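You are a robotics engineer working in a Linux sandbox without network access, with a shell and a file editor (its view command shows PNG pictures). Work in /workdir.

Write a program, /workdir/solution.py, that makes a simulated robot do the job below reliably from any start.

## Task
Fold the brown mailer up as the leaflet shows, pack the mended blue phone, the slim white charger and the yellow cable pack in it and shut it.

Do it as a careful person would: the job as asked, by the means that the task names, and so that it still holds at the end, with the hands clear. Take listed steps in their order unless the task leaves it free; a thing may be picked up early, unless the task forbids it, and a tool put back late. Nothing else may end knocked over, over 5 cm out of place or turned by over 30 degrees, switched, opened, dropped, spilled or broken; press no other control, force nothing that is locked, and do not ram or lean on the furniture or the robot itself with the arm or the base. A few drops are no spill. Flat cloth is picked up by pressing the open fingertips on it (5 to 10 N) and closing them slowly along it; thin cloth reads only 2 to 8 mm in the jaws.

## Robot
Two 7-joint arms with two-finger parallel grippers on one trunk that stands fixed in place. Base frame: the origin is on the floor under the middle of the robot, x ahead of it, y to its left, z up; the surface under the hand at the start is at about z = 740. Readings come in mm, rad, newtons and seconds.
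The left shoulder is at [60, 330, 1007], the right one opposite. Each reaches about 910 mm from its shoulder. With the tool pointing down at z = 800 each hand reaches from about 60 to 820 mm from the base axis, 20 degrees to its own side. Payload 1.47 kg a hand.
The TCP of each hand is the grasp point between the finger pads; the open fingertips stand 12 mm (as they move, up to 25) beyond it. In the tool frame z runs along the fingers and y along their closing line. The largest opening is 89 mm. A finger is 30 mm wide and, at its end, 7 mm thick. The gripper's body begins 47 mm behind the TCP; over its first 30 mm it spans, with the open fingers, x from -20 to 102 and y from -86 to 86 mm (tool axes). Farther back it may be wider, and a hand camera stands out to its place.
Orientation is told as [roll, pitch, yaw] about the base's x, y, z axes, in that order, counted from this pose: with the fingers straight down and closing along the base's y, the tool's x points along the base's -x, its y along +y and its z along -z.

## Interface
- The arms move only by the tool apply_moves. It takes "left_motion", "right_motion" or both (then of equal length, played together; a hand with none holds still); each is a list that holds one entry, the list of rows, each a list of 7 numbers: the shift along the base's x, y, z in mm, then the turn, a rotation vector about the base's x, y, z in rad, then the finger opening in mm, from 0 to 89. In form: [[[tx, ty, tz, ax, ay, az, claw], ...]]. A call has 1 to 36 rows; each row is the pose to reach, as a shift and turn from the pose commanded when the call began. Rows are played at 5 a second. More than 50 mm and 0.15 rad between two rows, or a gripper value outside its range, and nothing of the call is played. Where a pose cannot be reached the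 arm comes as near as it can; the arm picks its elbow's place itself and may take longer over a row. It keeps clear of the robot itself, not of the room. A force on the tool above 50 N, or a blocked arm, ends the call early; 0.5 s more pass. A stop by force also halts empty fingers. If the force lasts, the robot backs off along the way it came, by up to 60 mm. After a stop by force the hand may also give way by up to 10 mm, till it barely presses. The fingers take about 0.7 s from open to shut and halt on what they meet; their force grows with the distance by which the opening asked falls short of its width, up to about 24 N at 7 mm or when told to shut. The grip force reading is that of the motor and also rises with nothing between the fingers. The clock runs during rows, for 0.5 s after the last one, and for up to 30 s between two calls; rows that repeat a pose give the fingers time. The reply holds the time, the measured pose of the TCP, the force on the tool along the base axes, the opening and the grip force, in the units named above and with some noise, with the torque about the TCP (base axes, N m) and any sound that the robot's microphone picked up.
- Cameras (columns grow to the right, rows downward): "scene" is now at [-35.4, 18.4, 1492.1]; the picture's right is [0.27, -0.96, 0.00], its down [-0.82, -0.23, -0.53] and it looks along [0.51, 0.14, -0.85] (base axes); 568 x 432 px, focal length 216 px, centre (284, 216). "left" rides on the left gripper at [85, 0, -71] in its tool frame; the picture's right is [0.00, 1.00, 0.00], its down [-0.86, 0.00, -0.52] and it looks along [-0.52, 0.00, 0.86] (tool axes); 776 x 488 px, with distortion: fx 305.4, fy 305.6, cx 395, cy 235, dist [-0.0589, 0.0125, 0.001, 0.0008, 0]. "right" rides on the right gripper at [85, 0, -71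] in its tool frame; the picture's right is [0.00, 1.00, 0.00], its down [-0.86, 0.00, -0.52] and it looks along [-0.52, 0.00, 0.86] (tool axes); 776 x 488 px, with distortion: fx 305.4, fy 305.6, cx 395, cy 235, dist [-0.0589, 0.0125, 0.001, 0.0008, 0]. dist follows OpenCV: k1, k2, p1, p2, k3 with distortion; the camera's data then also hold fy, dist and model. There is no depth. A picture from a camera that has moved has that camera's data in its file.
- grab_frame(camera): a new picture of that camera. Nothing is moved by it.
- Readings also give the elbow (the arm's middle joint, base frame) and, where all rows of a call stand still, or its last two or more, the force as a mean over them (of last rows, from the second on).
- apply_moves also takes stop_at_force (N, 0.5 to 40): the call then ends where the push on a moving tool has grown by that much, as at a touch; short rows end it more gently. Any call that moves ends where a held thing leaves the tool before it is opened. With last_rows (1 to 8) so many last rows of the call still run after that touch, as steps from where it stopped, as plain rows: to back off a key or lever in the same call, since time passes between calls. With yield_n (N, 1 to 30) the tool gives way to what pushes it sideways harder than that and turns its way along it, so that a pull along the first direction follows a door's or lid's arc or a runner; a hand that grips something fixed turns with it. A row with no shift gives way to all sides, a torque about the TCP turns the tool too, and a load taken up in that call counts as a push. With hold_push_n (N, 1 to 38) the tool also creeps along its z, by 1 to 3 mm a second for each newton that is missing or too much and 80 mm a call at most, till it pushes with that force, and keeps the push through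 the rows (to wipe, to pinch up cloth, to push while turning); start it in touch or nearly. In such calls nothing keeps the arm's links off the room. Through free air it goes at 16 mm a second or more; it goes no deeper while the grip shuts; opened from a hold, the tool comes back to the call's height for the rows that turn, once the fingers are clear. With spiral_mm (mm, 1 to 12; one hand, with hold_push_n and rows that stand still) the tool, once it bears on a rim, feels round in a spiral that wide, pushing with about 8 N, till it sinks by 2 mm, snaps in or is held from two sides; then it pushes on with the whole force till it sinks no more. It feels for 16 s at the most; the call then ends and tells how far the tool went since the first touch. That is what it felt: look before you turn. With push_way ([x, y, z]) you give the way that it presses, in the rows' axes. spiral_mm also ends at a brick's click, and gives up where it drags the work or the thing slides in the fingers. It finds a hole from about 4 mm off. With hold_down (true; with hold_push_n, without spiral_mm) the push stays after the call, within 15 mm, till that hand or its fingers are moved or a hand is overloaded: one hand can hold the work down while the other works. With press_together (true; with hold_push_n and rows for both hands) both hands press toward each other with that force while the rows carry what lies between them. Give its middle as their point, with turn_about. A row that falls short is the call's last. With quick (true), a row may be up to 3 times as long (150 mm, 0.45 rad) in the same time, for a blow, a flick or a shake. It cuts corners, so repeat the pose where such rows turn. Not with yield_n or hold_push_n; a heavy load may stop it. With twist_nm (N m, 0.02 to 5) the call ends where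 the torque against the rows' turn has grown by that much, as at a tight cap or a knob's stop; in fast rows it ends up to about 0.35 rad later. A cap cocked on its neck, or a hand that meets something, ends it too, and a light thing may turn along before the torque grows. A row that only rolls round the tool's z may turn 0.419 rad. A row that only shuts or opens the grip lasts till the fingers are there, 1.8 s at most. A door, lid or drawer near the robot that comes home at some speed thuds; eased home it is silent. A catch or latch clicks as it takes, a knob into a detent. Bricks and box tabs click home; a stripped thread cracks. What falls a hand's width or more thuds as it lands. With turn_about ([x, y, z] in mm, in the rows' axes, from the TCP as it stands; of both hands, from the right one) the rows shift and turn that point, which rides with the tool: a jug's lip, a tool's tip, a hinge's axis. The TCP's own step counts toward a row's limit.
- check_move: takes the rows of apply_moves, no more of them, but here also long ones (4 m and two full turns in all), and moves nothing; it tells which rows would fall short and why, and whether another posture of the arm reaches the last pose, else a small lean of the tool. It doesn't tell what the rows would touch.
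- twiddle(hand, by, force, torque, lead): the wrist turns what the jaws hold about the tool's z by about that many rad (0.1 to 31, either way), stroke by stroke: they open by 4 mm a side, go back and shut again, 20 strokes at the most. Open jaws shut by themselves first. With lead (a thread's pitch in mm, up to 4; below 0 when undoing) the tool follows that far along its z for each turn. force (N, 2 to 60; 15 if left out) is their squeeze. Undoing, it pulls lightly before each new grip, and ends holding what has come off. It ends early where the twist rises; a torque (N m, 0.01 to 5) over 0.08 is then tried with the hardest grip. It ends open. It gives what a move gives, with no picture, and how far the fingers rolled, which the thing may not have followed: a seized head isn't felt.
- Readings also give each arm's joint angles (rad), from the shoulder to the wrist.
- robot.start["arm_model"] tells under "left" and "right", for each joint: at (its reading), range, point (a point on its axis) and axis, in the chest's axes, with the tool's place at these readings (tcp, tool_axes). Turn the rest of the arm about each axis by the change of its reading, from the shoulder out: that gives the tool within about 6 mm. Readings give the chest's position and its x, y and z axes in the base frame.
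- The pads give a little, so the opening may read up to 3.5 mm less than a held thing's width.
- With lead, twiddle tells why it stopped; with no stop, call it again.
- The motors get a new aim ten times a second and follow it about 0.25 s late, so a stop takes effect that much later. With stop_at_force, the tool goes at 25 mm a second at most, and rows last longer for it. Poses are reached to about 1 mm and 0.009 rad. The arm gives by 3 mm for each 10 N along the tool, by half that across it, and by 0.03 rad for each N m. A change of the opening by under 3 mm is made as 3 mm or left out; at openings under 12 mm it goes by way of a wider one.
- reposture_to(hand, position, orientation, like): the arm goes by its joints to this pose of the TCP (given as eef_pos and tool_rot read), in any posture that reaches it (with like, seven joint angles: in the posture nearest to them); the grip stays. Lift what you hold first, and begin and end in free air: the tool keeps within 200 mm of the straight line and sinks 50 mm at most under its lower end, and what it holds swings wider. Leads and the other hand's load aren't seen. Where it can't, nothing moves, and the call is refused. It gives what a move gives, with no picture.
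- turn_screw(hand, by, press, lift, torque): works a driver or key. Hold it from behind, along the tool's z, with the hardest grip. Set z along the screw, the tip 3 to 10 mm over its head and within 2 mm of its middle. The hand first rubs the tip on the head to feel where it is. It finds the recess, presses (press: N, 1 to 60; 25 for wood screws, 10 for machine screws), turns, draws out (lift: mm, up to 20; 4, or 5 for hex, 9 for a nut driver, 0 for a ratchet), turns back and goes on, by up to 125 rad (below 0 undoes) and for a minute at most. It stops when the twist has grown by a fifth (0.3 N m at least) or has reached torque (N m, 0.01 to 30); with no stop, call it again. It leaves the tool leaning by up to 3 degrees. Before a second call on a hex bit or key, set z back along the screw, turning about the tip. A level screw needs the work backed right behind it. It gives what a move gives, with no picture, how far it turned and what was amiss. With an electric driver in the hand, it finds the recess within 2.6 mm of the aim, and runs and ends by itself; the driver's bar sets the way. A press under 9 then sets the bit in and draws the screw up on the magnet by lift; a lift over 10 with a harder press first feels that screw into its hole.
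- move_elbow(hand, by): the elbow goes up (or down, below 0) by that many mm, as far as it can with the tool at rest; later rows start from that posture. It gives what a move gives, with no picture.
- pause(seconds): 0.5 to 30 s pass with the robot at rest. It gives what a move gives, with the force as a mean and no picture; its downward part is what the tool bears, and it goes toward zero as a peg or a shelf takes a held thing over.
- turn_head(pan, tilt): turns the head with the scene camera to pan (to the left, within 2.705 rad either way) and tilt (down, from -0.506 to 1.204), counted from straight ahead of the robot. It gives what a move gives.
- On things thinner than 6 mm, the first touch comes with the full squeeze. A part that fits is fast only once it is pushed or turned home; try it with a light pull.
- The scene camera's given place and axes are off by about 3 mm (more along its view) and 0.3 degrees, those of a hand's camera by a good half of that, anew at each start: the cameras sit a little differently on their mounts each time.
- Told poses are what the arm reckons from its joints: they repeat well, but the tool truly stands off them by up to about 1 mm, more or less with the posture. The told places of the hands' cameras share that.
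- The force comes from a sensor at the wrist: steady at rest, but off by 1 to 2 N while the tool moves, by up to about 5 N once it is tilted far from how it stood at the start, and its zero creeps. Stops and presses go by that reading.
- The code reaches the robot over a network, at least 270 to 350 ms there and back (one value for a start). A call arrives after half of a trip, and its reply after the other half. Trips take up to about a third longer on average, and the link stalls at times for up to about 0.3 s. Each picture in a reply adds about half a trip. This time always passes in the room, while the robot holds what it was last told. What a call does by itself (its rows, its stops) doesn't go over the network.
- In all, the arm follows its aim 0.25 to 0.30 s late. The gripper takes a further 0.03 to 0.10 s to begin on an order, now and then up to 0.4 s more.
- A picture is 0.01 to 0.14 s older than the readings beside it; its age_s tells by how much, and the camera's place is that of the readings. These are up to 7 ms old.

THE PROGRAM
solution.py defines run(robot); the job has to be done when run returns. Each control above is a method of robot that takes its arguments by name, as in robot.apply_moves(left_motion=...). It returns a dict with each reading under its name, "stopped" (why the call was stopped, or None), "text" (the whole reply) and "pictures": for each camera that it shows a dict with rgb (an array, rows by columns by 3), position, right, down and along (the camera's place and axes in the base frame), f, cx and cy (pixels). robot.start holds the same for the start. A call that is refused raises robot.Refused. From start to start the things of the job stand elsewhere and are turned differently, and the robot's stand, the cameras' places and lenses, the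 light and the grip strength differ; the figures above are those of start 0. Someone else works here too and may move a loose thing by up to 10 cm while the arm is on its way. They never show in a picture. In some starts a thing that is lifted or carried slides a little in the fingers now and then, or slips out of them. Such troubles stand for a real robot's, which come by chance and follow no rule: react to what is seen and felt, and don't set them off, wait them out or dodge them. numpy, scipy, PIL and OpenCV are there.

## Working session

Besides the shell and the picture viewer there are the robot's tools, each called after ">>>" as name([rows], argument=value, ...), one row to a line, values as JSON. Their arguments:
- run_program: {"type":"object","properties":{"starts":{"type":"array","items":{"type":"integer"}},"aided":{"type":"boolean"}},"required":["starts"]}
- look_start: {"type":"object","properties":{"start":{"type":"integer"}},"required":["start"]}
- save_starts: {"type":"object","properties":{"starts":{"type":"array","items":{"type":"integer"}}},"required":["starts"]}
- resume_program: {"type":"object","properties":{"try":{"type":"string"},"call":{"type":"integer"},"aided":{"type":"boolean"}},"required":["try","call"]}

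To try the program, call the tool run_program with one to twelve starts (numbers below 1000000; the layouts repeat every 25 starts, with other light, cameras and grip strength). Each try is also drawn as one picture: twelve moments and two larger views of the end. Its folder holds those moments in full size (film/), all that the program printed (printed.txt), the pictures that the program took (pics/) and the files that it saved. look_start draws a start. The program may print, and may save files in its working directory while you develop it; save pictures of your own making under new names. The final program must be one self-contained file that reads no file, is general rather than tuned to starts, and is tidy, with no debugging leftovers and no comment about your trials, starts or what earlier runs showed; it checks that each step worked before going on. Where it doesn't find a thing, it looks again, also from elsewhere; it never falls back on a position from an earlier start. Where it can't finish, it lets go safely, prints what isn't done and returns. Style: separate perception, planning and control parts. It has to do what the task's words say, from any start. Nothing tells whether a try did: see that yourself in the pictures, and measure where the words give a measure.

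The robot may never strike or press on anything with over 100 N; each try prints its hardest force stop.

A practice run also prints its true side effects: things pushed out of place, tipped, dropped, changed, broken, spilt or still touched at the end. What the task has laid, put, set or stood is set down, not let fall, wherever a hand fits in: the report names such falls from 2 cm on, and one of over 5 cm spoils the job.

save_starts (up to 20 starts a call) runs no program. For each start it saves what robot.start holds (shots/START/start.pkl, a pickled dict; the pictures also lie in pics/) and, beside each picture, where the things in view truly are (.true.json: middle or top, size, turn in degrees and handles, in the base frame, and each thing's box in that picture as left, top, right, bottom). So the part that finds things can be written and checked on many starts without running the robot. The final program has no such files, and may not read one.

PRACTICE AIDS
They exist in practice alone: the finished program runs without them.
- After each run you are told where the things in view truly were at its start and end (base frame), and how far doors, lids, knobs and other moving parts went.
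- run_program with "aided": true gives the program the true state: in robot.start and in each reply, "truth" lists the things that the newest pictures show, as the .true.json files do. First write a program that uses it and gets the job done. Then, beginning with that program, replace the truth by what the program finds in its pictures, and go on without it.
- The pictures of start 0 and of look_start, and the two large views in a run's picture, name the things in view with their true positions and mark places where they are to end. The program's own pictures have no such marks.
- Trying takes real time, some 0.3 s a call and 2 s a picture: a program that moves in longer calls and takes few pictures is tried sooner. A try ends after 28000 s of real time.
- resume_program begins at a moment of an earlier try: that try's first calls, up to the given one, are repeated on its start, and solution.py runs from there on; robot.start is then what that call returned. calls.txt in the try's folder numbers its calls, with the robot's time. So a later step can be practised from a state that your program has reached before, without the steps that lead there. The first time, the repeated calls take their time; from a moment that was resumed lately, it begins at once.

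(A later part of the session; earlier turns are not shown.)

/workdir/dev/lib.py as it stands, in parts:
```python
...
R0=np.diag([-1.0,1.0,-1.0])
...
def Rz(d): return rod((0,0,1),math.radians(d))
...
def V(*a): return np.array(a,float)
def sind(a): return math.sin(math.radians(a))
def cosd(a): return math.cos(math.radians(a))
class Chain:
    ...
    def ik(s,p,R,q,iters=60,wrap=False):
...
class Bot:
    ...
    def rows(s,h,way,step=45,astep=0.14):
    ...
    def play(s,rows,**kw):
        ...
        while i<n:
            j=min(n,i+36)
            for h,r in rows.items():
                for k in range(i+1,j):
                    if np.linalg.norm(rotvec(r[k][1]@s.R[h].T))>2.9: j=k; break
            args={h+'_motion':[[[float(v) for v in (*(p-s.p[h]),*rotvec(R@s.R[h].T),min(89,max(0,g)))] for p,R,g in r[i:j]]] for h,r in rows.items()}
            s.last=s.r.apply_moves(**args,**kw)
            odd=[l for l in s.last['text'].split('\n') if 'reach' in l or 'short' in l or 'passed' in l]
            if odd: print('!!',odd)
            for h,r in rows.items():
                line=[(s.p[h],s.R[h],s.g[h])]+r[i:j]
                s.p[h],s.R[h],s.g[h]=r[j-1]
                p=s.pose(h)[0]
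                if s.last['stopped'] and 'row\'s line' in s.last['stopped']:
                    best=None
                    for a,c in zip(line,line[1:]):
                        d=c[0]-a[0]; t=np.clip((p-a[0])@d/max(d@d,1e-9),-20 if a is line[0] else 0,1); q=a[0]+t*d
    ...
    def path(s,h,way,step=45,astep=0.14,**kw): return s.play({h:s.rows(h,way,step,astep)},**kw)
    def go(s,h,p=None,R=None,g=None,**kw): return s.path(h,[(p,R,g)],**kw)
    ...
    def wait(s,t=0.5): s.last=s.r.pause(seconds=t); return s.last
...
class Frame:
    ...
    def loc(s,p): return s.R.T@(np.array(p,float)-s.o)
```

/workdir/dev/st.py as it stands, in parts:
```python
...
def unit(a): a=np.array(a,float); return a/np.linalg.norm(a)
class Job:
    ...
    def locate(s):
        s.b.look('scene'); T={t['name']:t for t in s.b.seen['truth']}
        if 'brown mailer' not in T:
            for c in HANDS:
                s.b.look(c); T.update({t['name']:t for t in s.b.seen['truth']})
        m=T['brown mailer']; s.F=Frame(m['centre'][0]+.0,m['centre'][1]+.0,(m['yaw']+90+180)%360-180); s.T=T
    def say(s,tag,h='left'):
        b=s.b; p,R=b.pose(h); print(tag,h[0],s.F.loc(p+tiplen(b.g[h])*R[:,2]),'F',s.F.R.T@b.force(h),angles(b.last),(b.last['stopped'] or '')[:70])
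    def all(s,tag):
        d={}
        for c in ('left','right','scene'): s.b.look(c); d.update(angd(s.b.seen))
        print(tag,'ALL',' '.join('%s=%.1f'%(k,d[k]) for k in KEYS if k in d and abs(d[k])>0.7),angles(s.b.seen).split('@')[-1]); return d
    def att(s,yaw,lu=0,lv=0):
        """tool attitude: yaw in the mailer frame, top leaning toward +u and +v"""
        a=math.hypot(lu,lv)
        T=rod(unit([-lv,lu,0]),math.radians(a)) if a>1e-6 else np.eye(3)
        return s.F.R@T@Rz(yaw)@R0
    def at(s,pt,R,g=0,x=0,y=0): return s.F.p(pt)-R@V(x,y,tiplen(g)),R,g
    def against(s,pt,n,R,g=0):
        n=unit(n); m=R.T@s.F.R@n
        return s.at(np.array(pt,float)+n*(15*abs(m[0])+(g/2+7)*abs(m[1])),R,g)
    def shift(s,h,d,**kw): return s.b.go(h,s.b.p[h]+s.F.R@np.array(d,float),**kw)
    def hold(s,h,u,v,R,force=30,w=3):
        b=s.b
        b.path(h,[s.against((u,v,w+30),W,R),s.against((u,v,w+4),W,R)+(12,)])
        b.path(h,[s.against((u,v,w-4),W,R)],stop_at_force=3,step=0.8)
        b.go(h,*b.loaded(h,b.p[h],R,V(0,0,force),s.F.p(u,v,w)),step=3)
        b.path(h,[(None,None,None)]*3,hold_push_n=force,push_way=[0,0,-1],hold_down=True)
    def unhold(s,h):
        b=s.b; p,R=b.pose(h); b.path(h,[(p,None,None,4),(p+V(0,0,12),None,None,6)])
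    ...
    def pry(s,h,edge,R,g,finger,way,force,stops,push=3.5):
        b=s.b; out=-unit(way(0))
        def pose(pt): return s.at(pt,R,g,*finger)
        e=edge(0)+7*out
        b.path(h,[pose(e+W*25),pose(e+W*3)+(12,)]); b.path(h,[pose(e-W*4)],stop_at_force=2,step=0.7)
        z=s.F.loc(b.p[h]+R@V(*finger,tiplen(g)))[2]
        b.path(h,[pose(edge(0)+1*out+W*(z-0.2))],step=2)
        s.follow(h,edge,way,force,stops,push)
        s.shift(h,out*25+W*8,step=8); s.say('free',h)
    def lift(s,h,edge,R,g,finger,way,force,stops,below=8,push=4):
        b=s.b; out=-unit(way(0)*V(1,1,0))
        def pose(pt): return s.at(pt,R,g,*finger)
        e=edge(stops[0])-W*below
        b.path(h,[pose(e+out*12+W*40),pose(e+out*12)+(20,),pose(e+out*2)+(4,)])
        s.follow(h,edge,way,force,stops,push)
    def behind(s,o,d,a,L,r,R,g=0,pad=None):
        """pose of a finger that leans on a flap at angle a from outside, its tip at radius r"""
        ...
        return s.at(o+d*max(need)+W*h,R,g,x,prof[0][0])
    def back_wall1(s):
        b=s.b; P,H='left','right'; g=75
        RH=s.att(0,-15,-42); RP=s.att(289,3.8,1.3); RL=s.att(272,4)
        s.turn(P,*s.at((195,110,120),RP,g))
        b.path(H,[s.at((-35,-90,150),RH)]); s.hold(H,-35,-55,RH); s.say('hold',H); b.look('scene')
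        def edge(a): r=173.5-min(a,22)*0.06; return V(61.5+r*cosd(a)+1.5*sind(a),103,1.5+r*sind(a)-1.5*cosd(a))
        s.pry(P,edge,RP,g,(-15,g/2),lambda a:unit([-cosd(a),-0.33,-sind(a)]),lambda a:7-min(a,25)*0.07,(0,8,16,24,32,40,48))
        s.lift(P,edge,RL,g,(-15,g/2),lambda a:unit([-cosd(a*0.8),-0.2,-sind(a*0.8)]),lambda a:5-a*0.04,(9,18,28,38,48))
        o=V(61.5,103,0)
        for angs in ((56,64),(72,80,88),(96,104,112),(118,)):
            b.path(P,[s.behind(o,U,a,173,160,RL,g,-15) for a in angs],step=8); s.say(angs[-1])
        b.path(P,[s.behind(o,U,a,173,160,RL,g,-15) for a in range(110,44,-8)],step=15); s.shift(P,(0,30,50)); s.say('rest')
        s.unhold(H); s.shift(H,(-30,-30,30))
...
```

```bash
cd /workdir; python3 - <<'E'
s=open('dev/st.py').read()
s=s[:s.index('    def back_wall1(s')]
s=s.replace("b.path(h,[pose(e-W*4)],stop_at_force=2,step=0.7)","b.path(h,[pose(e-W*4)],stop_at_force=3,step=0.7); s.say('table',h)").replace("W*(z-0.2)","W*(z-0.3)")
s=s.replace("def hold(s,h,u,v,R,force=30,w=3):","def hold(s,h,u,v,R,force=30,w=3,g=0):").replace("s.against((u,v,w+30),W,R),s.against((u,v,w+4),W,R)+(12,)","s.against((u,v,w+30),W,R,g),s.against((u,v,w+3),W,R,g)+(12,)").replace("s.against((u,v,w-4),W,R)]","s.against((u,v,w-4),W,R,g)]")
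s+='''    def swing(s,h,p,R,g=None):
        """way to a pose, rolling the way the wrist allows"""
        b=s.b; sh=b.chain[h].pt[0]
        def split(p,R):
            z=R[:,2]; ax=np.cross(-W,z); n=np.linalg.norm(ax); t=ax/max(n,1e-9)*math.atan2(n,-z[2])
            M=Rot.from_rotvec(-t).as_matrix()@R@R0.T
            return t,math.atan2(M[1,0],M[0,0])
        (t0,y0),(t1,y1)=split(b.p[h],b.R[h]),split(p,R); d=(y1-y0+np.pi)%(2*np.pi)-np.pi
        best=None
        for dy in (d,d-np.sign(d)*2*np.pi):
            n=int(max(abs(dy),np.linalg.norm(t1-t0))/0.26)+1
            way=[(b.p[h]+(p-b.p[h])*k/n,Rot.from_rotvec(t0+(t1-t0)*k/n).as_matrix()@Rz(math.degrees(y0+dy*k/n))@R0,g) for k in range(1,n+1)]
            q=b.last[h+'_joint angles']; q7=q[6]; worst=0
            for pp,RR,_ in way:
                q,e=b.chain[h].ik(pp,RR,q,wrap=True); q7+=(q[6]-q7+np.pi)%(2*np.pi)-np.pi
            if best is None or abs(q7)<best[0]: best=(abs(q7),way)
        if best[0]>2.9: print('wrist near limit',h,best[0])
        return best[1]
    def travel(s,h,pose,*more):
        s.b.path(h,s.swing(h,*pose)+list(more))
    def back_wall1(s):
        b=s.b; P,H='left','right'; g=80
        RH=s.att(0,-15,-42); RP=s.att(289,3.8,1.3); RL=s.att(272,7)
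        b.play({P:b.rows(P,s.swing(P,*s.at((150,110,140),RP,g))),H:b.rows(H,s.swing(H,*s.at((-35,-120,110),RH)))})
        s.hold(H,-35,-55,RH); s.say('hold',H)
        def edge(a): r=173.5-min(a,22)*0.06; return V(61.5+r*cosd(a)+1.5*sind(a),103,1.5+r*sind(a)-1.5*cosd(a))
        s.pry(P,edge,RP,g,(-15,g/2),lambda a:unit([-cosd(a),-0.33,-sind(a)]),lambda a:7-min(a,25)*0.06,(0,12,24,35,46))
        s.lift(P,edge,RL,g,(-15,g/2),lambda a:unit([-cosd(a*0.8),-0.2,-sind(a*0.8)]),lambda a:5-a*0.04,(8,21,34,47),below=11)
        o=V(61.5,103,0)
        b.path(P,[s.behind(o,U,a,173,158,RL,g,-15) for a in range(56,121,8)],step=10); s.say(120)
        b.path(P,[s.behind(o,U,a,173,158,RL,g,-15) for a in range(110,44,-8)]+[s.at((120,160,190),RL,g)],step=25); s.say('rest')
        s.unhold(H)
    def square(s,x,y,yaw):
        b=s.b; H='right'; R=s.att(270,0,-35)
        b.go(H,*s.at((-35,-130,70),b.R[H])); s.travel(H,s.at((0,-200,60),R,89))
        s.hold(H,0,-206,R,force=14,g=89); s.say('press',H)
        F0=s.F; p,Rc=F0.loc(b.p[H]),F0.R.T@b.R[H]; way=[]
        for k in np.linspace(0,1,11)[1:]:
            F=Frame(F0.o[0]+(x-F0.o[0])*k,F0.o[1]+(y-F0.o[1])*k,F0.yaw+(yaw-F0.yaw)*k); way.append((F.p(p),F.R@Rc,None))
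        b.path(H,way,step=6,astep=0.04,hold_push_n=14,push_way=[0,0,-1]); s.say('moved',H)
        b.path(H,[(None,None,None)]*6,hold_push_n=34,push_way=[0,0,-1],hold_down=True)
        s.locate(); s.say('squared',H)
    def force_fold(s,h,d,force=13):
        b=s.b
        b.path(h,[(None,None,None)]*16,hold_push_n=force,push_way=list(s.F.R@(-d*0.55-W*0.83))); s.say('press',h)
        b.wait(8); s.say('held',h)
    def back_wall2(s):
        b=s.b; P='left'; R=s.att(270,10)
        o=lambda v:V(61.5,v,0)
        p=s.behind(o(120),U,40,171,150,R)
        b.path(P,[s.at((190,160,150),R,0),p]); s.say('behind')
        b.path(P,[s.behind(o(120),U,a,171,150,R) for a in range(48,129,8)],step=12); s.say(128)
        b.path(P,[s.behind(o(70),U,127,240,115,R),s.behind(o(20),U,125,240,75,R),s.behind(o(-30),U,125,240,52,R)]+[s.behind(o(-30),U,a,240,52,R)+(2.5,) for a in (131,137)],step=15); s.say(137)
        s.force_fold(P,U)
        b.path(P,[s.behind(o(-30),U,a,240,52,R)+(4,) for a in (138,126)]+[s.behind(o(20),U,125,240,75,R),s.behind(o(70),U,125,240,115,R),s.behind(o(120),U,125,171,150,R)]+[s.behind(o(120),U,a,171,150,R) for a in range(117,68,-8)]+[s.at((110,200,170),R)],step=25); s.say('back wall')
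    def front_wall(s,v=-80):
        b=s.b; P='left'; g=60; RP=s.att(270,-4); R=s.att(270,-5)
        b.path(P,[s.at((0,230,150),R),s.at((-110,100,110),RP,g),s.at((-110,v,60),RP,g)])
        def edge(a): return V(-61.5-65*cosd(a)-1.5*sind(a),v,1.5+65*sind(a)-1.5*cosd(a))
        s.pry(P,edge,RP,g,(0,-g/2),lambda a:unit([cosd(a),0,-sind(a)]),lambda a:9,(0,15,30,45),push=2.5)
        s.lift(P,edge,RP,g,(0,-g/2),lambda a:unit([cosd(a*0.8),0,-sind(a*0.8)]),lambda a:7,(16,35,54),below=10,push=2.5)
        o=V(-61.5,v,0)
        b.path(P,[s.behind(o,-U,a,65,52,RP,g,0) for a in range(62,111,8)],step=5); s.say(110)
        b.path(P,[s.behind(o,-U,a,65,52,RP,g,0) for a in range(100,39,-15)]+[s.at((-115,v,75),RP,g),s.at((-135,-30,70),R,0)],step=15); s.say('rest')
        o=V(-61.5,-30,0)
        b.path(P,[s.behind(o,-U,35,65,52,R)+(20,)]+[s.behind(o,-U,a,65,52,R) for a in range(47,132,12)]+[s.behind(o,-U,137,65,52,R)+(2.5,)],step=6); s.say(137)
        s.force_fold(P,-U)
        b.path(P,[s.behind(o,-U,a,65,52,R) for a in range(136,69,-11)]+[s.at((-110,0,110),R)],step=10); s.say('front wall')
    def ears(s,h,side):
        b=s.b; R=s.att(0,0,50*side); w=20
        lead=-side*np.sign((s.F.R.T@R)[1,1])*7
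        def tip(u,v,up=0): return s.at((u,side*v,w+5+up),R,0,0,lead)
        s.travel(h,tip(-110,215,70))
        for sg in (-1,1):
            b.path(h,[tip(sg*112,185,20),tip(sg*112,146)]+[tip(sg*u,v)+(7,) for u,v in ((78,146),(60,142),(44,134),(28,115),(16,101),(16,84),(26,68))]+[tip(sg*31,63)+(3,)]); s.say('ear',h)
            b.wait(4); s.say('held',h)
            b.path(h,[tip(sg*u,v)+(12,) for u,v in ((24,70),(16,84),(16,125))]+[tip(sg*16,185,20)]); s.say('ear in',h)
'''
open('dev/st.py','w').write(s)
E
cat > dev/x.py <<'E'
def run(robot):
    s=Job(robot); print(s.b.chain['left'].lim[6]); s.back_wall1()
    x=min(max(460,s.F.o[0]-40),s.F.o[0]+90)
    s.square(x,300,12); s.back_wall2(); s.front_wall(); s.all('walls'); s.b.go('left',*s.at((-110,150,120),s.b.R['left'])); s.ears('left',1); s.all('ears')
E
./mk
```

```text
(no output)
```

>>> run_program(starts=[0,21,4], aided=true)

```text
start 0: the program ran to its end; ended at 220 s after 72 calls; force stops 0; side effects: mailer right inner is still touched; picture: runs/035_start0/film.png
truly, at the start (base frame, mm): brown mailer middle [423.0, 274.0, 741.0], turned -108.0 degrees; mended blue phone middle [585.0, -119.0, 754.0], turned 172.0 degrees; brown mailer inside top [427.0, 273.0, 743.0], turned -108.0 degrees; slim white charger middle [491.0, -106.0, 754.0], turned 172.0 degrees; yellow cable pack middle [406.0, -95.0, 754.0], turned 82.0 degrees; small job board middle [486.0, -106.0, 759.0], turned 82.0 degrees; brown mailer back wall middle [513.0, 246.0, 741.0], turned to -0.0 degrees (shut 90.0, open 0.0); brown mailer lid middle [601.0, 218.0, 741.0], turned to -0.0 degrees (shut 90.0, open 0.0); brown mailer right back ear middle [474.0, 125.0, 741.0], turned to 0.0 degrees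 (shut 90.0, open 0.0); brown mailer left back ear middle [550.0, 368.0, 741.0], turned to 0.0 degrees (shut 90.0, open 0.0); brown mailer right outer wall middle [383.0, 144.0, 741.0], turned to 0.0 degrees (shut 90.0, open 0.0); brown mailer left outer wall middle [464.0, 404.0, 741.0], turned to 0.0 degrees (shut 90.0, open 0.0); brown mailer front wall middle [334.0, 302.0, 741.0], turned to 0.0 degrees (shut 90.0, open 0.0); brown mailer right inner wall middle [361.0, 77.0, 741.0], turned to 0.0 degrees (shut 90.0, open 0.0); brown mailer right lid wing middle [567.0, 107.0, 741.0], turned to 0.0 degrees (shut 90.0, open 0.0); brown mailer left lid wing middle [637.0, 329.0, 741.0], turned to 0.0 degrees (shut 90.0, open 0.0)
truly, at the end (base frame, mm): brown mailer middle [469.0, 289.0, 742.0], turned -93.0 degrees; mended blue phone middle [585.0, -119.0, 754.0], turned 172.0 degrees; brown mailer inside top [473.0, 289.0, 743.0], turned -93.0 degrees; slim white charger middle [491.0, -106.0, 754.0], turned 172.0 degrees; yellow cable pack middle [406.0, -95.0, 754.0], turned 82.0 degrees; brown mailer right inner wall middle [458.0, 82.0, 741.0], turned to 0.4 degrees (shut 90.0, open 0.0); brown mailer right wall top middle [460.0, 117.0, 741.0], turned to -0.4 degrees (shut 90.0, open 0.0); brown mailer left inner wall middle [480.0, 496.0, 742.0], turned to -0.0 degrees (shut 90.0, open 0.0); brown mailer left wall top middle [478.0, 461.0, 742.0], turned to -0.0 degrees (shut 90.0, open 0.0); brown mailer right back ear middle [533.0, 158.0, 772.0], turned to -9.5 degrees (shut 90.0, open 0.0); brown mailer right outer wall middle [462.0, 153.0, 741.0], turned to -0.0 degrees (shut 90.0, open 0.0); brown mailer left outer wall middle [476.0, 425.0,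 742.0], turned to 0.0 degrees (shut 90.0, open 0.0); brown mailer left back ear middle [514.0, 391.0, 776.0], turned to 80.7 degrees (shut 90.0, open 0.0); brown mailer left front ear middle [383.0, 421.0, 742.0], turned to 0.0 degrees (shut 90.0, open 0.0); brown mailer right lid wing middle [543.0, 169.0, 866.0], turned to 0.0 degrees (shut 90.0, open 0.0); brown mailer left lid wing middle [554.0, 401.0, 866.0], turned to 1.1 degrees (shut 90.0, open 0.0)
truly, parts that move: brown mailer back wall turns from 90 (shut) to 0 (open) degrees: -0 at the start, -0 to 145.9 on the way, 81.3 at the end; brown mailer lid turns from 90 (shut) to 0 (open) degrees: -0 at the start, -1.9 to 13.9 on the way, 1.1 at the end; brown mailer right back ear turns from 90 (shut) to 0 (open) degrees: 0 at the start, -22.9 to 0 on the way, -9.5 at the end; brown mailer left back ear turns from 90 (shut) to 0 (open) degrees: 0 at the start, -22.9 to 140.3 on the way, 80.7 at the end; brown mailer right outer wall turns from 90 (shut) to 0 (open) degrees: 0 at the start, -0.3 to 0 on the way, -0 at the end; brown mailer left outer wall turns from 90 (shut) to 0 (open) degrees: 0 at the start, 0 to 0.1 on the way, 0 at the end; brown mailer front wall turns from 90 (shut) to 0 (open) degrees: 0 at the start, 0 to 1.3 on the way, 0.8 at the end; brown mailer right inner wall turns from 90 (shut) to 0 (open) degrees: 0 at the start, 0 to 0.5 on the way, 0.4 at the end
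 t0 
held l [ 24.8 -30.1  29.1] F [1.2 0.8 9.6] bw=145.9 lbe=-22.9 rbe=-22.9 @457,288,741 y-1 t0 
back wall l [110.3 200.  169.6] F [-0.8 -0.2  0. ] bw=85.8 lbe=-9.6 rbe=-9.6 llw=1.2 @457,288,742 y-1 t0 
table l [-102.8  -80.1    2.9] F [-0.3 -0.   0. ] bw=85.8 rbe=-9.6 lid=1.4 @457,288,742 y-1 t0 stopped in row 7 (left hand): the force on the tool changed by as much
edge l [-90.7 -78.9   2.2] F [-4.7  2.2  2.4] bw=84.6 rbe=-9.6 lid=1.2 @464,289,742 y-2 t0 
follow 15 l [-75.7 -80.4  18.1] F [-0.2  0.2  0. ] fw=1.3 bw=84.3 rbe=-9.6 lid=1.2 @468,289,742 y-3 t0 
follow 30 l [-57.3 -80.   27.8] F [-0.8  0.1 -0.1] fw=1.2 bw=84.3 rbe=-9.6 lid=1.2 @468,289,742 y-3 t0 
follow 45 l [-38.1 -79.4  35. ] F [-0.7  0.1  0. ] fw=1.2 bw=84.3 rbe=-9.6 lid=1.2 @468,289,742 y-3 t0 
free l [-63.  -80.2  43.2] F [-0.4  0.1  0. ] fw=1.2 bw=84.3 rbe=-9.6 lid=1.2 @468,289,742 y-3 t0 
edge l [-81.  -80.4   6.9] F [-0.7 -0.3 -0.2] fw=0.9 bw=84.3 rbe=-9.6 lid=1.2 @468,289,742 y-3 t0 
follow 35 l [-58.2 -80.7  21.1] F [-0.4 -0.1  0.2] fw=0.9 bw=84.3 rbe=-9.6 lid=1.2 @468,289,742 y-3 t0 
follow 54 l [-34.5 -80.4  29.6] F [-0.5  0.2  0. ] fw=0.8 bw=84.3 rbe=-9.6 lid=1.2 @469,289,742 y-3 t0 
110 l [-15.5 -80.8  53.2] F [-0.7  0.4  0.1] fw=0.8 bw=84.3 rbe=-9.6 lid=1.1 @469,289,742 y-3 t0 
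rest l [-134.6  -30.4   70.4] F [-0.5  0.1  0. ] fw=0.8 bw=84.3 rbe=-9.6 lid=1.1 @469,289,742 y-3 t0 
137 l [-31.3 -30.2  38. ] F [-0.6  0.2  0.1] fw=0.8 bw=84.3 rbe=-9.6 lid=1.1 @469,289,742 y-3 t0 
press l [ -7.  -29.9   3. ] F [-6.1 -1.4 10.7] fw=0.8 bw=84.3 rbe=-9.6 lid=1.1 @469,289,741 y-3 t0 
held l [ -6.7 -29.8   3. ] F [-5.1 -1.1 10.2] fw=0.8 bw=84.3 rbe=-9.6 lid=1.1 @469,289,741 y-3 t0 
front wall l [-110.7   -1.   110.2] F [-0.6 -0.   0.1] fw=0.8 bw=84.3 rbe=-9.6 lid=1.1 @469,289,742 y-3 t0 
walls ALL fw=0.8 bw=84.3 rbe=-9.6 lid=1.1 469,289,742 y-3 t0
ear l [-31.1  66.9  19.8] F [-1.2  1.  -0.2] fw=0.8 bw=84.3 lbe=-9.6 rbe=-9.6 @469,289,742 y-3 t0 
held l [-30.9  66.9  19.8] F [-1.2  0.7 -0.2] fw=0.8 bw=84.3 lbe=-9.6 rbe=-9.6 @469,289,742 y-3 t0 
ear in l [-16.  189.2  39.9] F [-0.9  1.  -0.1] bw=84.3 lbe=-9.6 rbe=-9.6 @469,289,742 y-3 t0 
ear l [31.7 66.4 20.1] F [-1.3  1.3  0.3] fw=0.8 bw=81.7 lbe=140.3 rbe=-9.5 lid=1.1 @469,289,742 y-3 t0 
held l [31.  66.9 20.1] F [-1.3  1.7  0. ] fw=0.8 bw=81.3 lbe=139.1 rbe=-9.5 lid=1.1 @469,289,742 y-3 t0 
ear in l [ 15.6 189.8  39.5] F [-1.2  0.9  0.2] bw=81.3 lbe=80.7 rbe=-9.5 @469,289,742 y-3 t0 
ears ALL lbe=80.7 rbe=-9.5 llw=1.1 469,289,742 y-3 t0

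start 21: the program ran to its end; ended at 214 s after 72 calls; force stops 0; side effects: mailer right inner is still touched; picture: runs/035_start21/film.png
truly, at the start (base frame, mm): brown mailer middle [343.0, 337.0, 741.0], turned -115.0 degrees; mended blue phone middle [295.0, -60.0, 754.0], turned 0.0 degrees; brown mailer inside top [347.0, 335.0, 743.0], turned -115.0 degrees; slim white charger middle [390.0, -60.0, 754.0], turned 0.0 degrees; yellow cable pack middle [475.0, -60.0, 754.0], turned -90.0 degrees; small job board middle [395.0, -60.0, 759.0], turned -90.0 degrees; brown mailer right lid wing middle [463.0, 152.0, 741.0], turned to 0.0 degrees (shut 90.0, open 0.0); brown mailer right back ear middle [373.0, 182.0, 741.0], turned to 0.0 degrees (shut 90.0, open 0.0); brown mailer left outer wall middle [401.0, 460.0, 741.0], turned to 0.0 degrees (shut 90.0, open 0.0); brown mailer left wall top middle [417.0, 492.0, 741.0], turned to 0.0 degrees (shut 90.0, open 0.0); brown mailer left back ear middle [482.0, 413.0, 741.0], turned to 0.0 degrees (shut 90.0, open 0.0); brown mailer tuck flap middle [592.0, 219.0, 741.0], turned to -0.0 degrees (shut 90.0, open 0.0); brown mailer lid middle [512.0, 257.0, 741.0], turned to -0.0 degrees (shut 90.0, open 0.0); brown mailer left inner wall middle [432.0, 524.0, 741.0], turned to 0.0 degrees (shut 90.0, open 0.0); brown mailer right inner wall middle [255.0, 150.0, 741.0], turned to 0.0 degrees (shut 90.0, open 0.0); brown mailer right wall top middle [270.0, 182.0, 741.0], turned to 0.0 degrees (shut 90.0, open 0.0)
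truly, at the end (base frame, mm): brown mailer middle [407.0, 305.0, 742.0], turned -94.0 degrees; mended blue phone middle [295.0, -60.0, 754.0], turned 0.0 degrees; brown mailer inside top [411.0, 305.0, 743.0], turned -94.0 degrees; slim white charger middle [390.0, -60.0, 754.0], turned 0.0 degrees; yellow cable pack middle [475.0, -60.0, 754.0], turned -90.0 degrees; brown mailer left inner wall middle [421.0, 512.0, 742.0], turned to -0.0 degrees (shut 90.0, open 0.0); brown mailer left wall top middle [418.0, 476.0, 742.0], turned to -0.0 degrees (shut 90.0, open 0.0); brown mailer right back ear middle [469.0, 173.0, 772.0], turned to -8.5 degrees (shut 90.0, open 0.0); brown mailer right inner wall middle [393.0, 98.0, 742.0], turned to 0.4 degrees (shut 90.0, open 0.0); brown mailer left outer wall middle [416.0, 441.0, 742.0], turned to 0.1 degrees (shut 90.0, open 0.0); brown mailer right wall top middle [396.0, 133.0, 742.0], turned to -0.5 degrees (shut 90.0, open 0.0); brown mailer right outer wall middle [398.0, 169.0, 742.0], turned to -0.0 degrees (shut 90.0, open 0.0); brown mailer left back ear middle [453.0, 408.0, 776.0], turned to 77.4 degrees (shut 90.0, open 0.0); brown mailer left front ear middle [323.0, 438.0, 742.0], turned to 0.1 degrees (shut 90.0, open 0.0); brown mailer right lid wing middle [479.0, 184.0, 866.0], turned to 0.0 degrees (shut 90.0, open 0.0); brown mailer left lid wing middle [493.0, 416.0, 866.0], turned to 1.1 degrees (shut 90.0, open 0.0)
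truly, parts that move: brown mailer right lid wing turns from 90 (shut) to 0 (open) degrees: 0 at the start, 0 to 0 on the way, 0 at the end; brown mailer right back ear turns from 90 (shut) to 0 (open) degrees: 0 at the start, -21.5 to 0 on the way, -8.5 at the end; brown mailer left outer wall turns from 90 (shut) to 0 (open) degrees: 0 at the start, 0 to 0.1 on the way, 0.1 at the end; brown mailer left wall top turns from 90 (shut) to 0 (open) degrees: 0 at the start, 0 to 0 on the way, -0 at the end; brown mailer left back ear turns from 90 (shut) to 0 (open) degrees: 0 at the start, -21.5 to 134.3 on the way, 77.4 at the end; brown mailer tuck flap turns from 90 (shut) to 0 (open) degrees: -0 at the start, -0 to -0 on the way, -0 at the end; brown mailer lid turns from 90 (shut) to 0 (open) degrees: -0 at the start, -1.9 to 13.7 on the way, 1.1 at the end; brown mailer left inner wall turns from 90 (shut) to 0 (open) degrees: 0 at the start, 0 to 0 on the way, -0 at the end
@388,302,742 y-1 t0 
table l [-103.2  -79.7    2.8] F [-0.2 -0.   0.2] bw=85.3 rbe=-8.6 lid=1.4 @388,302,742 y0 t0 stopped in row 6 (left hand): the force on the tool changed by as much
edge l [-87.5 -79.2   2.3] F [-3.4  1.5  2.3] bw=83.1 rbe=-8.6 lid=1.2 @402,304,742 y-3 t0 
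follow 15 l [-68.  -79.9  16.9] F [-0.3  0.2  0. ] bw=82.7 rbe=-8.6 lid=1.1 @407,305,742 y-4 t0 
follow 30 l [-46.2 -79.4  26.5] F [-0.2 -0.  -0.1] bw=82.6 rbe=-8.6 lid=1.1 @407,305,742 y-4 t0 
follow 45 l [-26.  -80.   32.2] F [-0.3  0.3  0. ] bw=82.6 rbe=-8.6 lid=1.1 @407,305,742 y-4 t0 
free l [-50.6 -79.   40.5] F [-0.1  0.1  0.1] bw=82.6 rbe=-8.6 lid=1.1 @407,305,742 y-4 t0 
edge l [-76.1 -80.5   5.7] F [-0.4  0.2  1.9] bw=82.6 rbe=-8.6 lid=1.1 @407,305,742 y-4 t0 
follow 35 l [-50.1 -80.1  18.4] F [-0.1  0.1  0.1] bw=82.6 rbe=-8.6 lid=1.1 @407,305,742 y-4 t0 
follow 54 l [-24.  -80.   25.7] F [-0.3  0.3  0.1] bw=82.6 rbe=-8.6 lid=1.1 @407,305,742 y-4 t0 
110 l [-15.5 -80.3  53.1] F [-0.1  0.1  0.1] bw=82.6 rbe=-8.6 lid=1.1 @407,305,742 y-4 t0 
!! ["left hand out of reach, approached as far as the arm can: row 16 (row 16: the arm would meet the robot's body; short by 10.0 mm and 0.0 rad)"]
rest l [-131.7  -39.4   70.2] F [0.1 0.2 0. ] bw=82.5 rbe=-8.6 lid=1.1 @407,305,742 y-4 t0 
!! ["left hand out of reach, approached as far as the arm can: row 1 (row 1: the arm would meet the robot's body; short by 13.0 mm and 0.0 rad)"]
137 l [-131.4  -39.3   69.7] F [-0.3 -0.   0. ] bw=82.5 rbe=-8.6 lid=1.1 @407,305,742 y-4 t0 
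press l [-103.6  -39.1   27.8] F [-0.   0.2  0.2] bw=82.5 rbe=-8.6 lid=1.1 @407,305,742 y-4 t0 
held l [-103.9  -39.1   27.8] F [-0.   0.4  0.1] bw=82.5 rbe=-8.6 lid=1.1 @407,305,742 y-4 t0 
front wall l [-110.8   -0.3  110.1] F [-0.1  0.2  0.2] bw=82.5 rbe=-8.6 lid=1.1 @407,305,742 y-4 t0 
walls ALL bw=82.5 rbe=-8.6 lid=1.1 407,305,742 y-4 t0
ear l [-30.7  67.1  19.9] F [0. 0. 0.] bw=82.5 lbe=-8.6 rbe=-8.6 llw=1.1 @407,305,742 y-4 t0 
held l [-30.7  67.2  19.7] F [-0.   0.1  0. ] bw=82.5 lbe=-8.6 rbe=-8.6 llw=1.1 @407,305,742 y-4 t0 
ear in l [-15.6 188.4  39.3] F [ 0.  -0.1 -0.4] lbe=-8.6 rbe=-8.6 llw=1.1 @407,305,742 y-4 t0 
ear l [31.2 67.5 19.6] F [-0.6  0.7 -0.2] bw=81.5 lbe=134.3 rbe=-8.6 llw=1.1 @407,305,742 y-4 t0 
held l [31.  67.7 19.7] F [-0.5  0.6 -0.2] bw=81.4 lbe=134.0 rbe=-8.5 llw=1.1 @407,305,742 y-4 t0 
ear in l [ 15.6 189.6  40. ] F [-0.1  0.2 -0.2] lbe=77.4 rbe=-8.5 llw=1.1 @407,305,742 y-4 t0 
ears ALL lbe=77.4 rbe=-8.5 llw=1.1 407,305,742 y-4 t0

start 4: the program ran to its end; ended at 233 s after 74 calls; force stops 0; side effects: mailer right inner is still touched; picture: runs/035_start4/film.png
truly, at the start (base frame, mm): brown mailer middle [588.0, 164.0, 741.0], turned -65.0 degrees; mended blue phone middle [445.0, -210.0, 754.0], turned 0.0 degrees; brown mailer inside top [591.0, 166.0, 743.0], turned -65.0 degrees; slim white charger middle [540.0, -210.0, 754.0], turned 0.0 degrees; yellow cable pack middle [625.0, -210.0, 754.0], turned -90.0 degrees; brown mailer front wall middle [502.0, 125.0, 741.0], turned to 0.0 degrees (shut 90.0, open 0.0); brown mailer left front ear middle [451.0, 242.0, 741.0], turned to -0.0 degrees (shut 90.0, open 0.0); brown mailer right front ear middle [556.0, 10.0, 741.0], turned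 to -0.0 degrees (shut 90.0, open 0.0); brown mailer left outer wall middle [531.0, 288.0, 741.0], turned to 0.0 degrees (shut 90.0, open 0.0); brown mailer left wall top middle [516.0, 320.0, 741.0], turned to 0.0 degrees (shut 90.0, open 0.0); small job board middle [545.0, -210.0, 759.0], turned -90.0 degrees; brown mailer right outer wall middle [644.0, 40.0, 741.0], turned to 0.0 degrees (shut 90.0, open 0.0); brown mailer left inner wall middle [502.0, 353.0, 741.0], turned to 0.0 degrees (shut 90.0, open 0.0); brown mailer back wall middle [673.0, 203.0, 741.0], turned to -0.0 degrees (shut 90.0, open 0.0); brown mailer right wall top middle [659.0, 8.0, 741.0], turned to 0.0 degrees (shut 90.0, open 0.0); brown mailer left back ear middle [619.0, 319.0, 741.0], turned to 0.0 degrees (shut 90.0, open 0.0)
truly, at the end (base frame, mm): brown mailer middle [581.0, 258.0, 742.0], turned -80.0 degrees; mended blue phone middle [445.0, -210.0, 754.0], turned 0.0 degrees; brown mailer inside top [585.0, 259.0, 743.0], turned -80.0 degrees; slim white charger middle [540.0, -210.0, 754.0], turned 0.0 degrees; yellow cable pack middle [625.0, -210.0, 754.0], turned -90.0 degrees; brown mailer right wall top middle [611.0, 89.0, 741.0], turned to -0.8 degrees (shut 90.0, open 0.0); brown mailer right outer wall middle [605.0, 124.0, 742.0], turned to -0.0 degrees (shut 90.0, open 0.0); brown mailer right inner wall middle [617.0, 54.0, 741.0], turned to 0.9 degrees (shut 90.0, open 0.0); brown mailer left inner wall middle [545.0, 462.0, 742.0], turned to -0.1 degrees (shut 90.0, open 0.0); brown mailer left wall top middle [551.0, 428.0, 742.0], turned to -0.2 degrees (shut 90.0, open 0.0); brown mailer right front ear middle [512.0, 117.0, 742.0], turned to 1.2 degrees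 (shut 90.0, open 0.0); brown mailer left outer wall middle [557.0, 392.0, 742.0], turned to 0.2 degrees (shut 90.0, open 0.0); brown mailer right back ear middle [684.0, 147.0, 765.0], turned to -0.0 degrees (shut 90.0, open 0.0); brown mailer left back ear middle [637.0, 398.0, 767.0], turned to 5.1 degrees (shut 90.0, open 0.0); brown mailer left front ear middle [467.0, 368.0, 742.0], turned to 0.1 degrees (shut 90.0, open 0.0); brown mailer left lid wing middle [701.0, 398.0, 838.0], turned to 1.1 degrees (shut 90.0, open 0.0)
truly, parts that move: brown mailer front wall turns from 90 (shut) to 0 (open) degrees: 0 at the start, -0.4 to 7.7 on the way, 0 at the end; brown mailer left front ear turns from 90 (shut) to 0 (open) degrees: -0 at the start, -0.1 to 0.1 on the way, 0.1 at the end; brown mailer right front ear turns from 90 (shut) to 0 (open) degrees: -0 at the start, -0 to 1.4 on the way, 1.2 at the end; brown mailer left outer wall turns from 90 (shut) to 0 (open) degrees: 0 at the start, 0 to 0.2 on the way, 0.2 at the end; brown mailer left wall top turns from 90 (shut) to 0 (open) degrees: 0 at the start, -0.2 to 0 on the way, -0.2 at the end; brown mailer right outer wall turns from 90 (shut) to 0 (open) degrees: 0 at the start, -3 to 0 on the way, -0 at the end; brown mailer left inner wall turns from 90 (shut) to 0 (open) degrees: 0 at the start, -0.1 to 0 on the way, -0.1 at the end; brown mailer back wall turns from 90 (shut) to 0 (open) degrees: -0 at the start, -0 to 114.2 on the way, 49.9 at the end
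4.2  1.4 13.2] bw=44.6 rwt=-1.0 riw=1.1 @570,262,741 y12 t0 
back wall l [110.3 199.4 169.8] F [ 0.1 -0.4 -0.3] bw=44.6 rwt=-1.0 riw=1.2 llw=1.3 @570,262,742 y12 t0 
table l [-104.   -80.8    2.7] F [-0.1  0.  -0.2] bw=44.6 rwt=-1.1 riw=1.2 @570,262,742 y12 t0 stopped in row 8 (left hand): the force on the tool changed by as much
edge l [-94.2 -80.7   1.5] F [-9.   1.1  4.4] bw=44.6 rwt=-1.1 riw=1.2 @570,262,742 y12 t0 
follow 15 l [-90.9 -78.5  13.8] F [-8.4  2.1 -1.6] fw=7.7 bw=44.6 row=-3.0 rwt=1.2 riw=2.0 @574,263,745 y11 t0 
follow 30 l [-77.9 -80.6  33. ] F [1.6 0.1 1.1] bw=43.9 rfe=1.4 riw=1.3 @580,264,743 y10 t0 
follow 45 l [-53.2 -80.7  36.9] F [0.2 0.4 0. ] bw=43.8 rfe=1.4 rwt=-0.9 riw=1.3 @580,264,742 y10 t0 
free l [-78.3 -80.6  44.7] F [ 0.3  0.1 -0.3] bw=43.8 rfe=1.4 rwt=-0.9 riw=1.3 @580,264,742 y10 t0 
edge l [-73.4 -79.4   5.3] F [-0.1 -0.3  1.2] bw=43.8 rfe=1.4 rwt=-1.1 riw=1.3 @580,264,742 y10 t0 
follow 35 l [-44.1 -79.5  17.3] F [0.3 0.3 0.1] bw=43.8 rfe=1.3 rwt=-1.1 riw=1.3 @580,264,742 y10 t0 
follow 54 l [-24.2 -78.8  20.9] F [-7.2  1.  -3.7] bw=43.8 rfe=1.3 rwt=-1.1 riw=1.2 @580,264,742 y10 t0 
110 l [-15.6 -79.7  52.9] F [ 0.1 -0.1  0.1] bw=43.8 rfe=1.3 rwt=-1.1 riw=1.3 @580,264,742 y10 t0 
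rest l [-134.9  -29.1   69. ] F [ 0.1 -0.  -0.3] bw=43.8 rfe=1.3 rwt=-1.1 riw=1.3 @580,264,742 y10 t0 
137 l [-31.4 -29.7  37.8] F [-0.1 -0.2  0.1] bw=43.8 rfe=1.3 rwt=-1.1 riw=1.3 @580,264,742 y10 t0 
press l [ -4.4 -31.2   2.6] F [-5.9  1.4 11. ] bw=43.8 rfe=1.3 rwt=-1.1 riw=1.2 @580,264,741 y10 t0 
held l [ -4.1 -31.4   2.6] F [-5.5  1.2 10.7] bw=43.8 rfe=1.3 rwt=-1.1 riw=1.2 @580,264,741 y10 t0 
front wall l [-111.3    0.6  109.7] F [-0.1 -0.2 -0.1] bw=43.8 rfe=1.3 rwt=-1.1 riw=1.2 @580,264,742 y10 t0 
walls ALL bw=43.8 rfe=1.3 rwt=-1.1 riw=1.2 581,264,742 y10 t0
ear l [-31.1  67.   19.3] F [ 0.4  1.1 -0.4] bw=43.8 rfe=1.3 rwt=-1.0 riw=1.1 @581,264,742 y10 t0 
held l [-30.9  67.2  19.2] F [ 0.4  1.1 -0.4] bw=43.8 rfe=1.3 rwt=-1.0 riw=1.1 @581,264,742 y10 t0 
ear in l [-15.6 188.9  39.3] F [ 0.3  1.2 -0.9] bw=43.8 rfe=1.3 rwt=-1.0 riw=1.1 @581,264,742 y10 t0 
ear l [30.6 67.3 19.9] F [ 0.2  1.4 -0.3] bw=49.9 rfe=1.2 lbe=5.1 rwt=-0.8 riw=0.9 @581,258,742 y10 t0 
held l [30.9 67.3 19.4] F [ 0.4  1.1 -0.3] bw=49.9 rfe=1.2 lbe=5.1 rwt=-0.8 riw=0.9 @581,258,742 y10 t0 
ear in l [ 15.7 188.3  39.6] F [ 0.4  1.3 -0.8] bw=49.9 rfe=1.2 lbe=5.1 rwt=-0.8 riw=0.9 @581,258,742 y10 t0 
ears ALL rfe=1.2 lbe=5.1 rwt=-0.8 riw=0.9 llw=1.1 581,258,742 y10 t0
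```

```bash
cd /workdir; cat runs/035_start0/printed.txt | cut -c1-170 | head -32
```

```text
[-3.1  3.1]
hold r [-35.  -55.3   7. ] F [ 1.5  1.8 29.8]  @423,274,741 y-18 t0 
table l [199.6 105.6   3. ] F [-0.6 -0.3  0.5]  @423,274,741 y-18 t0 stopped in row 9 (left hand): the force on the tool changed by as much
edge l [192.5 103.5   3.3] F [ 7.1  2.7 -0.2]  @423,274,741 y-17 t0 
follow 12 l [187.7 103.5  39.9] F [5.8 3.1 0.4] bw=7.8 lid=6.9 llw=2.2 @423,274,741 y-17 t0 
follow 24 l [175.2 103.5  74.1] F [5.4 2.5 0.6] bw=15.3 lid=13.8 llw=2.8 @423,274,742 y-17 t0 
follow 35 l [159.3 103.3 102.3] F [4.9 1.6 1.2] bw=25.9 lid=13.8 llw=2.9 @423,274,741 y-17 t0 
follow 46 l [137.5 103.2 128.1] F [4.4 2.5 2.6] bw=37.0 lid=13.9 llw=2.9 @423,274,741 y-17 t0 
free l [158.8 109.7 133.8] F [-0.5 -0.3 -0.2] bw=9.3 lid=-1.9 llw=1.2 @423,274,741 y-17 t0 
edge l [191.2 116.2  20.1] F [4.3 1.9 0.4] bw=10.1 lid=-1.8 llw=1.2 @423,274,741 y-17 t0 
follow 21 l [181.1 116.5  57.1] F [4.4 1.4 0.8] bw=19.9 lid=2.6 llw=1.2 @423,274,741 y-17 t0 
follow 34 l [163.  116.5  91.9] F [2.9 1.6 0.9] bw=30.0 lid=7.0 llw=1.2 @423,274,741 y-17 t0 
follow 47 l [137.3 116.4 121.6] F [ 1.9 -0.1  1. ] bw=40.9 lid=10.3 llw=1.2 @423,274,742 y-17 t0 
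120 l [-55.7 116.1 143.8] F [0.3 0.2 0.8] bw=114.0 lid=8.5 llw=1.5 @423,275,741 y-17 t0 
rest l [119.8 159.7 190. ] F [-0.2 -0.4 -0.1] bw=50.2 lid=0.8 llw=1.4 @423,275,741 y-17 t0 
press r [   0.8 -204.8   11.1] F [ 2.2  4.1 13.8] lid=0.8 llw=1.4 @423,274,742 y-17 t0 
moved r [ 128.8 -145.2   10. ] F [-3.8 -1.6 14.5] llw=1.3 @457,288,741 y-1 t0 
squared r [  47.3 -190.7    9.6] F [-6.8 -5.  33.5] llw=1.3 @457,288,742 y-1 t0 
behind l [203.3 119.6  95.1] F [-0.1 -0.5 -0.1] bw=44.3 llw=1.3 @457,288,742 y-1 t0 
128 l [-23.5 119.5 119.8] F [0.6 0.  0.2] lid=5.4 llw=3.0 @457,288,741 y-1 t0 
137 l [ 31.6 -30.   37.8] F [2.  0.7 2.5] bw=134.4 llw=1.3 @457,288,741 y-1 t0 
press l [ 25.8 -30.1  30.6] F [ 1.4  0.8 12.2] bw=143.7 lbe=-15.1 rbe=-15.1 @457,288,741 y-1 t0 
held l [ 24.8 -30.1  29.1] F [1.2 0.8 9.6] bw=145.9 lbe=-22.9 rbe=-22.9 @457,288,741 y-1 t0 
back wall l [110.3 200.  169.6] F [-0.8 -0.2  0. ] bw=85.8 lbe=-9.6 rbe=-9.6 llw=1.2 @457,288,742 y-1 t0 
table l [-102.8  -80.1    2.9] F [-0.3 -0.   0. ] bw=85.8 rbe=-9.6 lid=1.4 @457,288,742 y-1 t0 stopped in row 7 (left hand): the force on the tool changed by as much
edge l [-90.7 -78.9   2.2] F [-4.7  2.2  2.4] bw=84.6 rbe=-9.6 lid=1.2 @464,289,742 y-2 t0 
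follow 15 l [-75.7 -80.4  18.1] F [-0.2  0.2  0. ] fw=1.3 bw=84.3 rbe=-9.6 lid=1.2 @468,289,742 y-3 t0 
follow 30 l [-57.3 -80.   27.8] F [-0.8  0.1 -0.1] fw=1.2 bw=84.3 rbe=-9.6 lid=1.2 @468,289,742 y-3 t0 
follow 45 l [-38.1 -79.4  35. ] F [-0.7  0.1  0. ] fw=1.2 bw=84.3 rbe=-9.6 lid=1.2 @468,289,742 y-3 t0 
free l [-63.  -80.2  43.2] F [-0.4  0.1  0. ] fw=1.2 bw=84.3 rbe=-9.6 lid=1.2 @468,289,742 y-3 t0 
edge l [-81.  -80.4   6.9] F [-0.7 -0.3 -0.2] fw=0.9 bw=84.3 rbe=-9.6 lid=1.2 @468,289,742 y-3 t0 
follow 35 l [-58.2 -80.7  21.1] F [-0.4 -0.1  0.2] fw=0.9 bw=84.3 rbe=-9.6 lid=1.2 @468,289,742 y-3 t0 
```

```bash
cd /workdir; python3 - <<'E'
s=open('dev/st.py').read()
s="LOG=open('log.txt','w')\ndef log(*a): print(*a,file=LOG,flush=True)\n"+s.replace("print(tag,h[0]","log('%d'%b.last['t'],tag,h[0]").replace("print(tag,'ALL'","log(tag,'ALL'").replace("[:70]","[:18]")
a=s.index('    def square(s'); e=s.index('    def force_fold')
s=s[:a]+'''    def carry(s,h,x,y,yaw):
        b=s.b; F0=s.F; p,Rc=F0.loc(b.p[h]),F0.R.T@b.R[h]; way=[]
        for k in np.linspace(0,1,6)[1:]:
            s.F=Frame(F0.o[0]+(x-F0.o[0])*k,F0.o[1]+(y-F0.o[1])*k,F0.yaw+(yaw-F0.yaw)*k); way.append((s.F.p(p),s.F.R@Rc,None))
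        b.path(h,way,step=10,astep=0.05)
    def square(s,x,y,yaw):
        b=s.b; P='left'; R=s.att(270,3)
        s.unhold('right'); b.go('right',*s.at((-80,-260,200),b.R['right']))
        b.path(P,[s.at((74,170,262),R,80),s.at((74,0,262),R,80),s.at((72,0,225),R,80)+(20,),s.at((72,0,215),R,0)+(99,)]+[(None,None,None)]*2); s.say('grip')
        s.carry(P,x,y,yaw); s.say('carried'); R=b.R[P]
        b.go(P,g=70); b.path(P,[s.at((74,0,265),R,70),s.at((-60,40,265),R,70)]); s.locate(); s.say('squared')
'''+s[e:]
s=s.replace("force=13):","force=16):").replace("-d*0.55-W*0.83","-d*0.5-W*0.87")
s=s.replace("""        b=s.b; P='left'; R=s.att(270,10)
        o=lambda v:V(61.5,v,0)""","""        b=s.b; P='left'; R=s.att(270,10); RH=s.att(0,0,-20)
        b.path('right',[s.at((-35,-130,70),b.R['right']),s.at((0,-200,50),RH)]); s.hold('right',0,-200,RH); s.say('hold','right')
        o=lambda v:V(61.5,v,0)""")
s=s.replace("def front_wall(s,v=-80):","def front_wall(s,v=65):")
s=s.replace("""        b.path(P,[s.at((0,230,150),R),s.at((-110,100,110),RP,g),s.at((-110,v,60),RP,g)])
""","""        H='right'; RH=s.att(0,0,-30)
        b.path(P,[s.at((-105,v+20,150),RP,g)]); b.path(H,[s.at((12,-60,130),RH),s.at((12,0,60),RH)]); s.hold(H,12,0,RH); s.say('hold',H)
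""").replace("s.at((-135,-30,70),R,0)","s.at((-135,v+10,70),R,0)").replace("o=V(-61.5,-30,0)","o=V(-61.5,v+10,0)").replace("s.at((-110,0,110),R)","s.at((-100,130,110),R)")
s=s.replace("[tip(sg*112,185,20),tip(sg*112,146)]","[tip(sg*118,190,20),tip(sg*118,140)]")
open('dev/st.py','w').write(s)
l=open('dev/lib.py').read()
l=l.replace("if odd: print('!!',odd)","if odd: print('!!',s.last['t'],odd[0][-110:])")
open('dev/lib.py','w').write(l)
E
cat > dev/x.py <<'E'
def run(robot):
    s=Job(robot); F=s.F
    xmin=min(F.p(u,v,0)[0] for u,v in ((-126,156),(-126,-156),(-58,238),(-58,-238)))
    s.back_wall1(); s.back_wall2()
    s.square(max(480,xmin+140),290,12); s.front_wall(); s.all('walls'); s.ears('left',1); s.all('ears')
E
./mk
```

```text
(no output)
```

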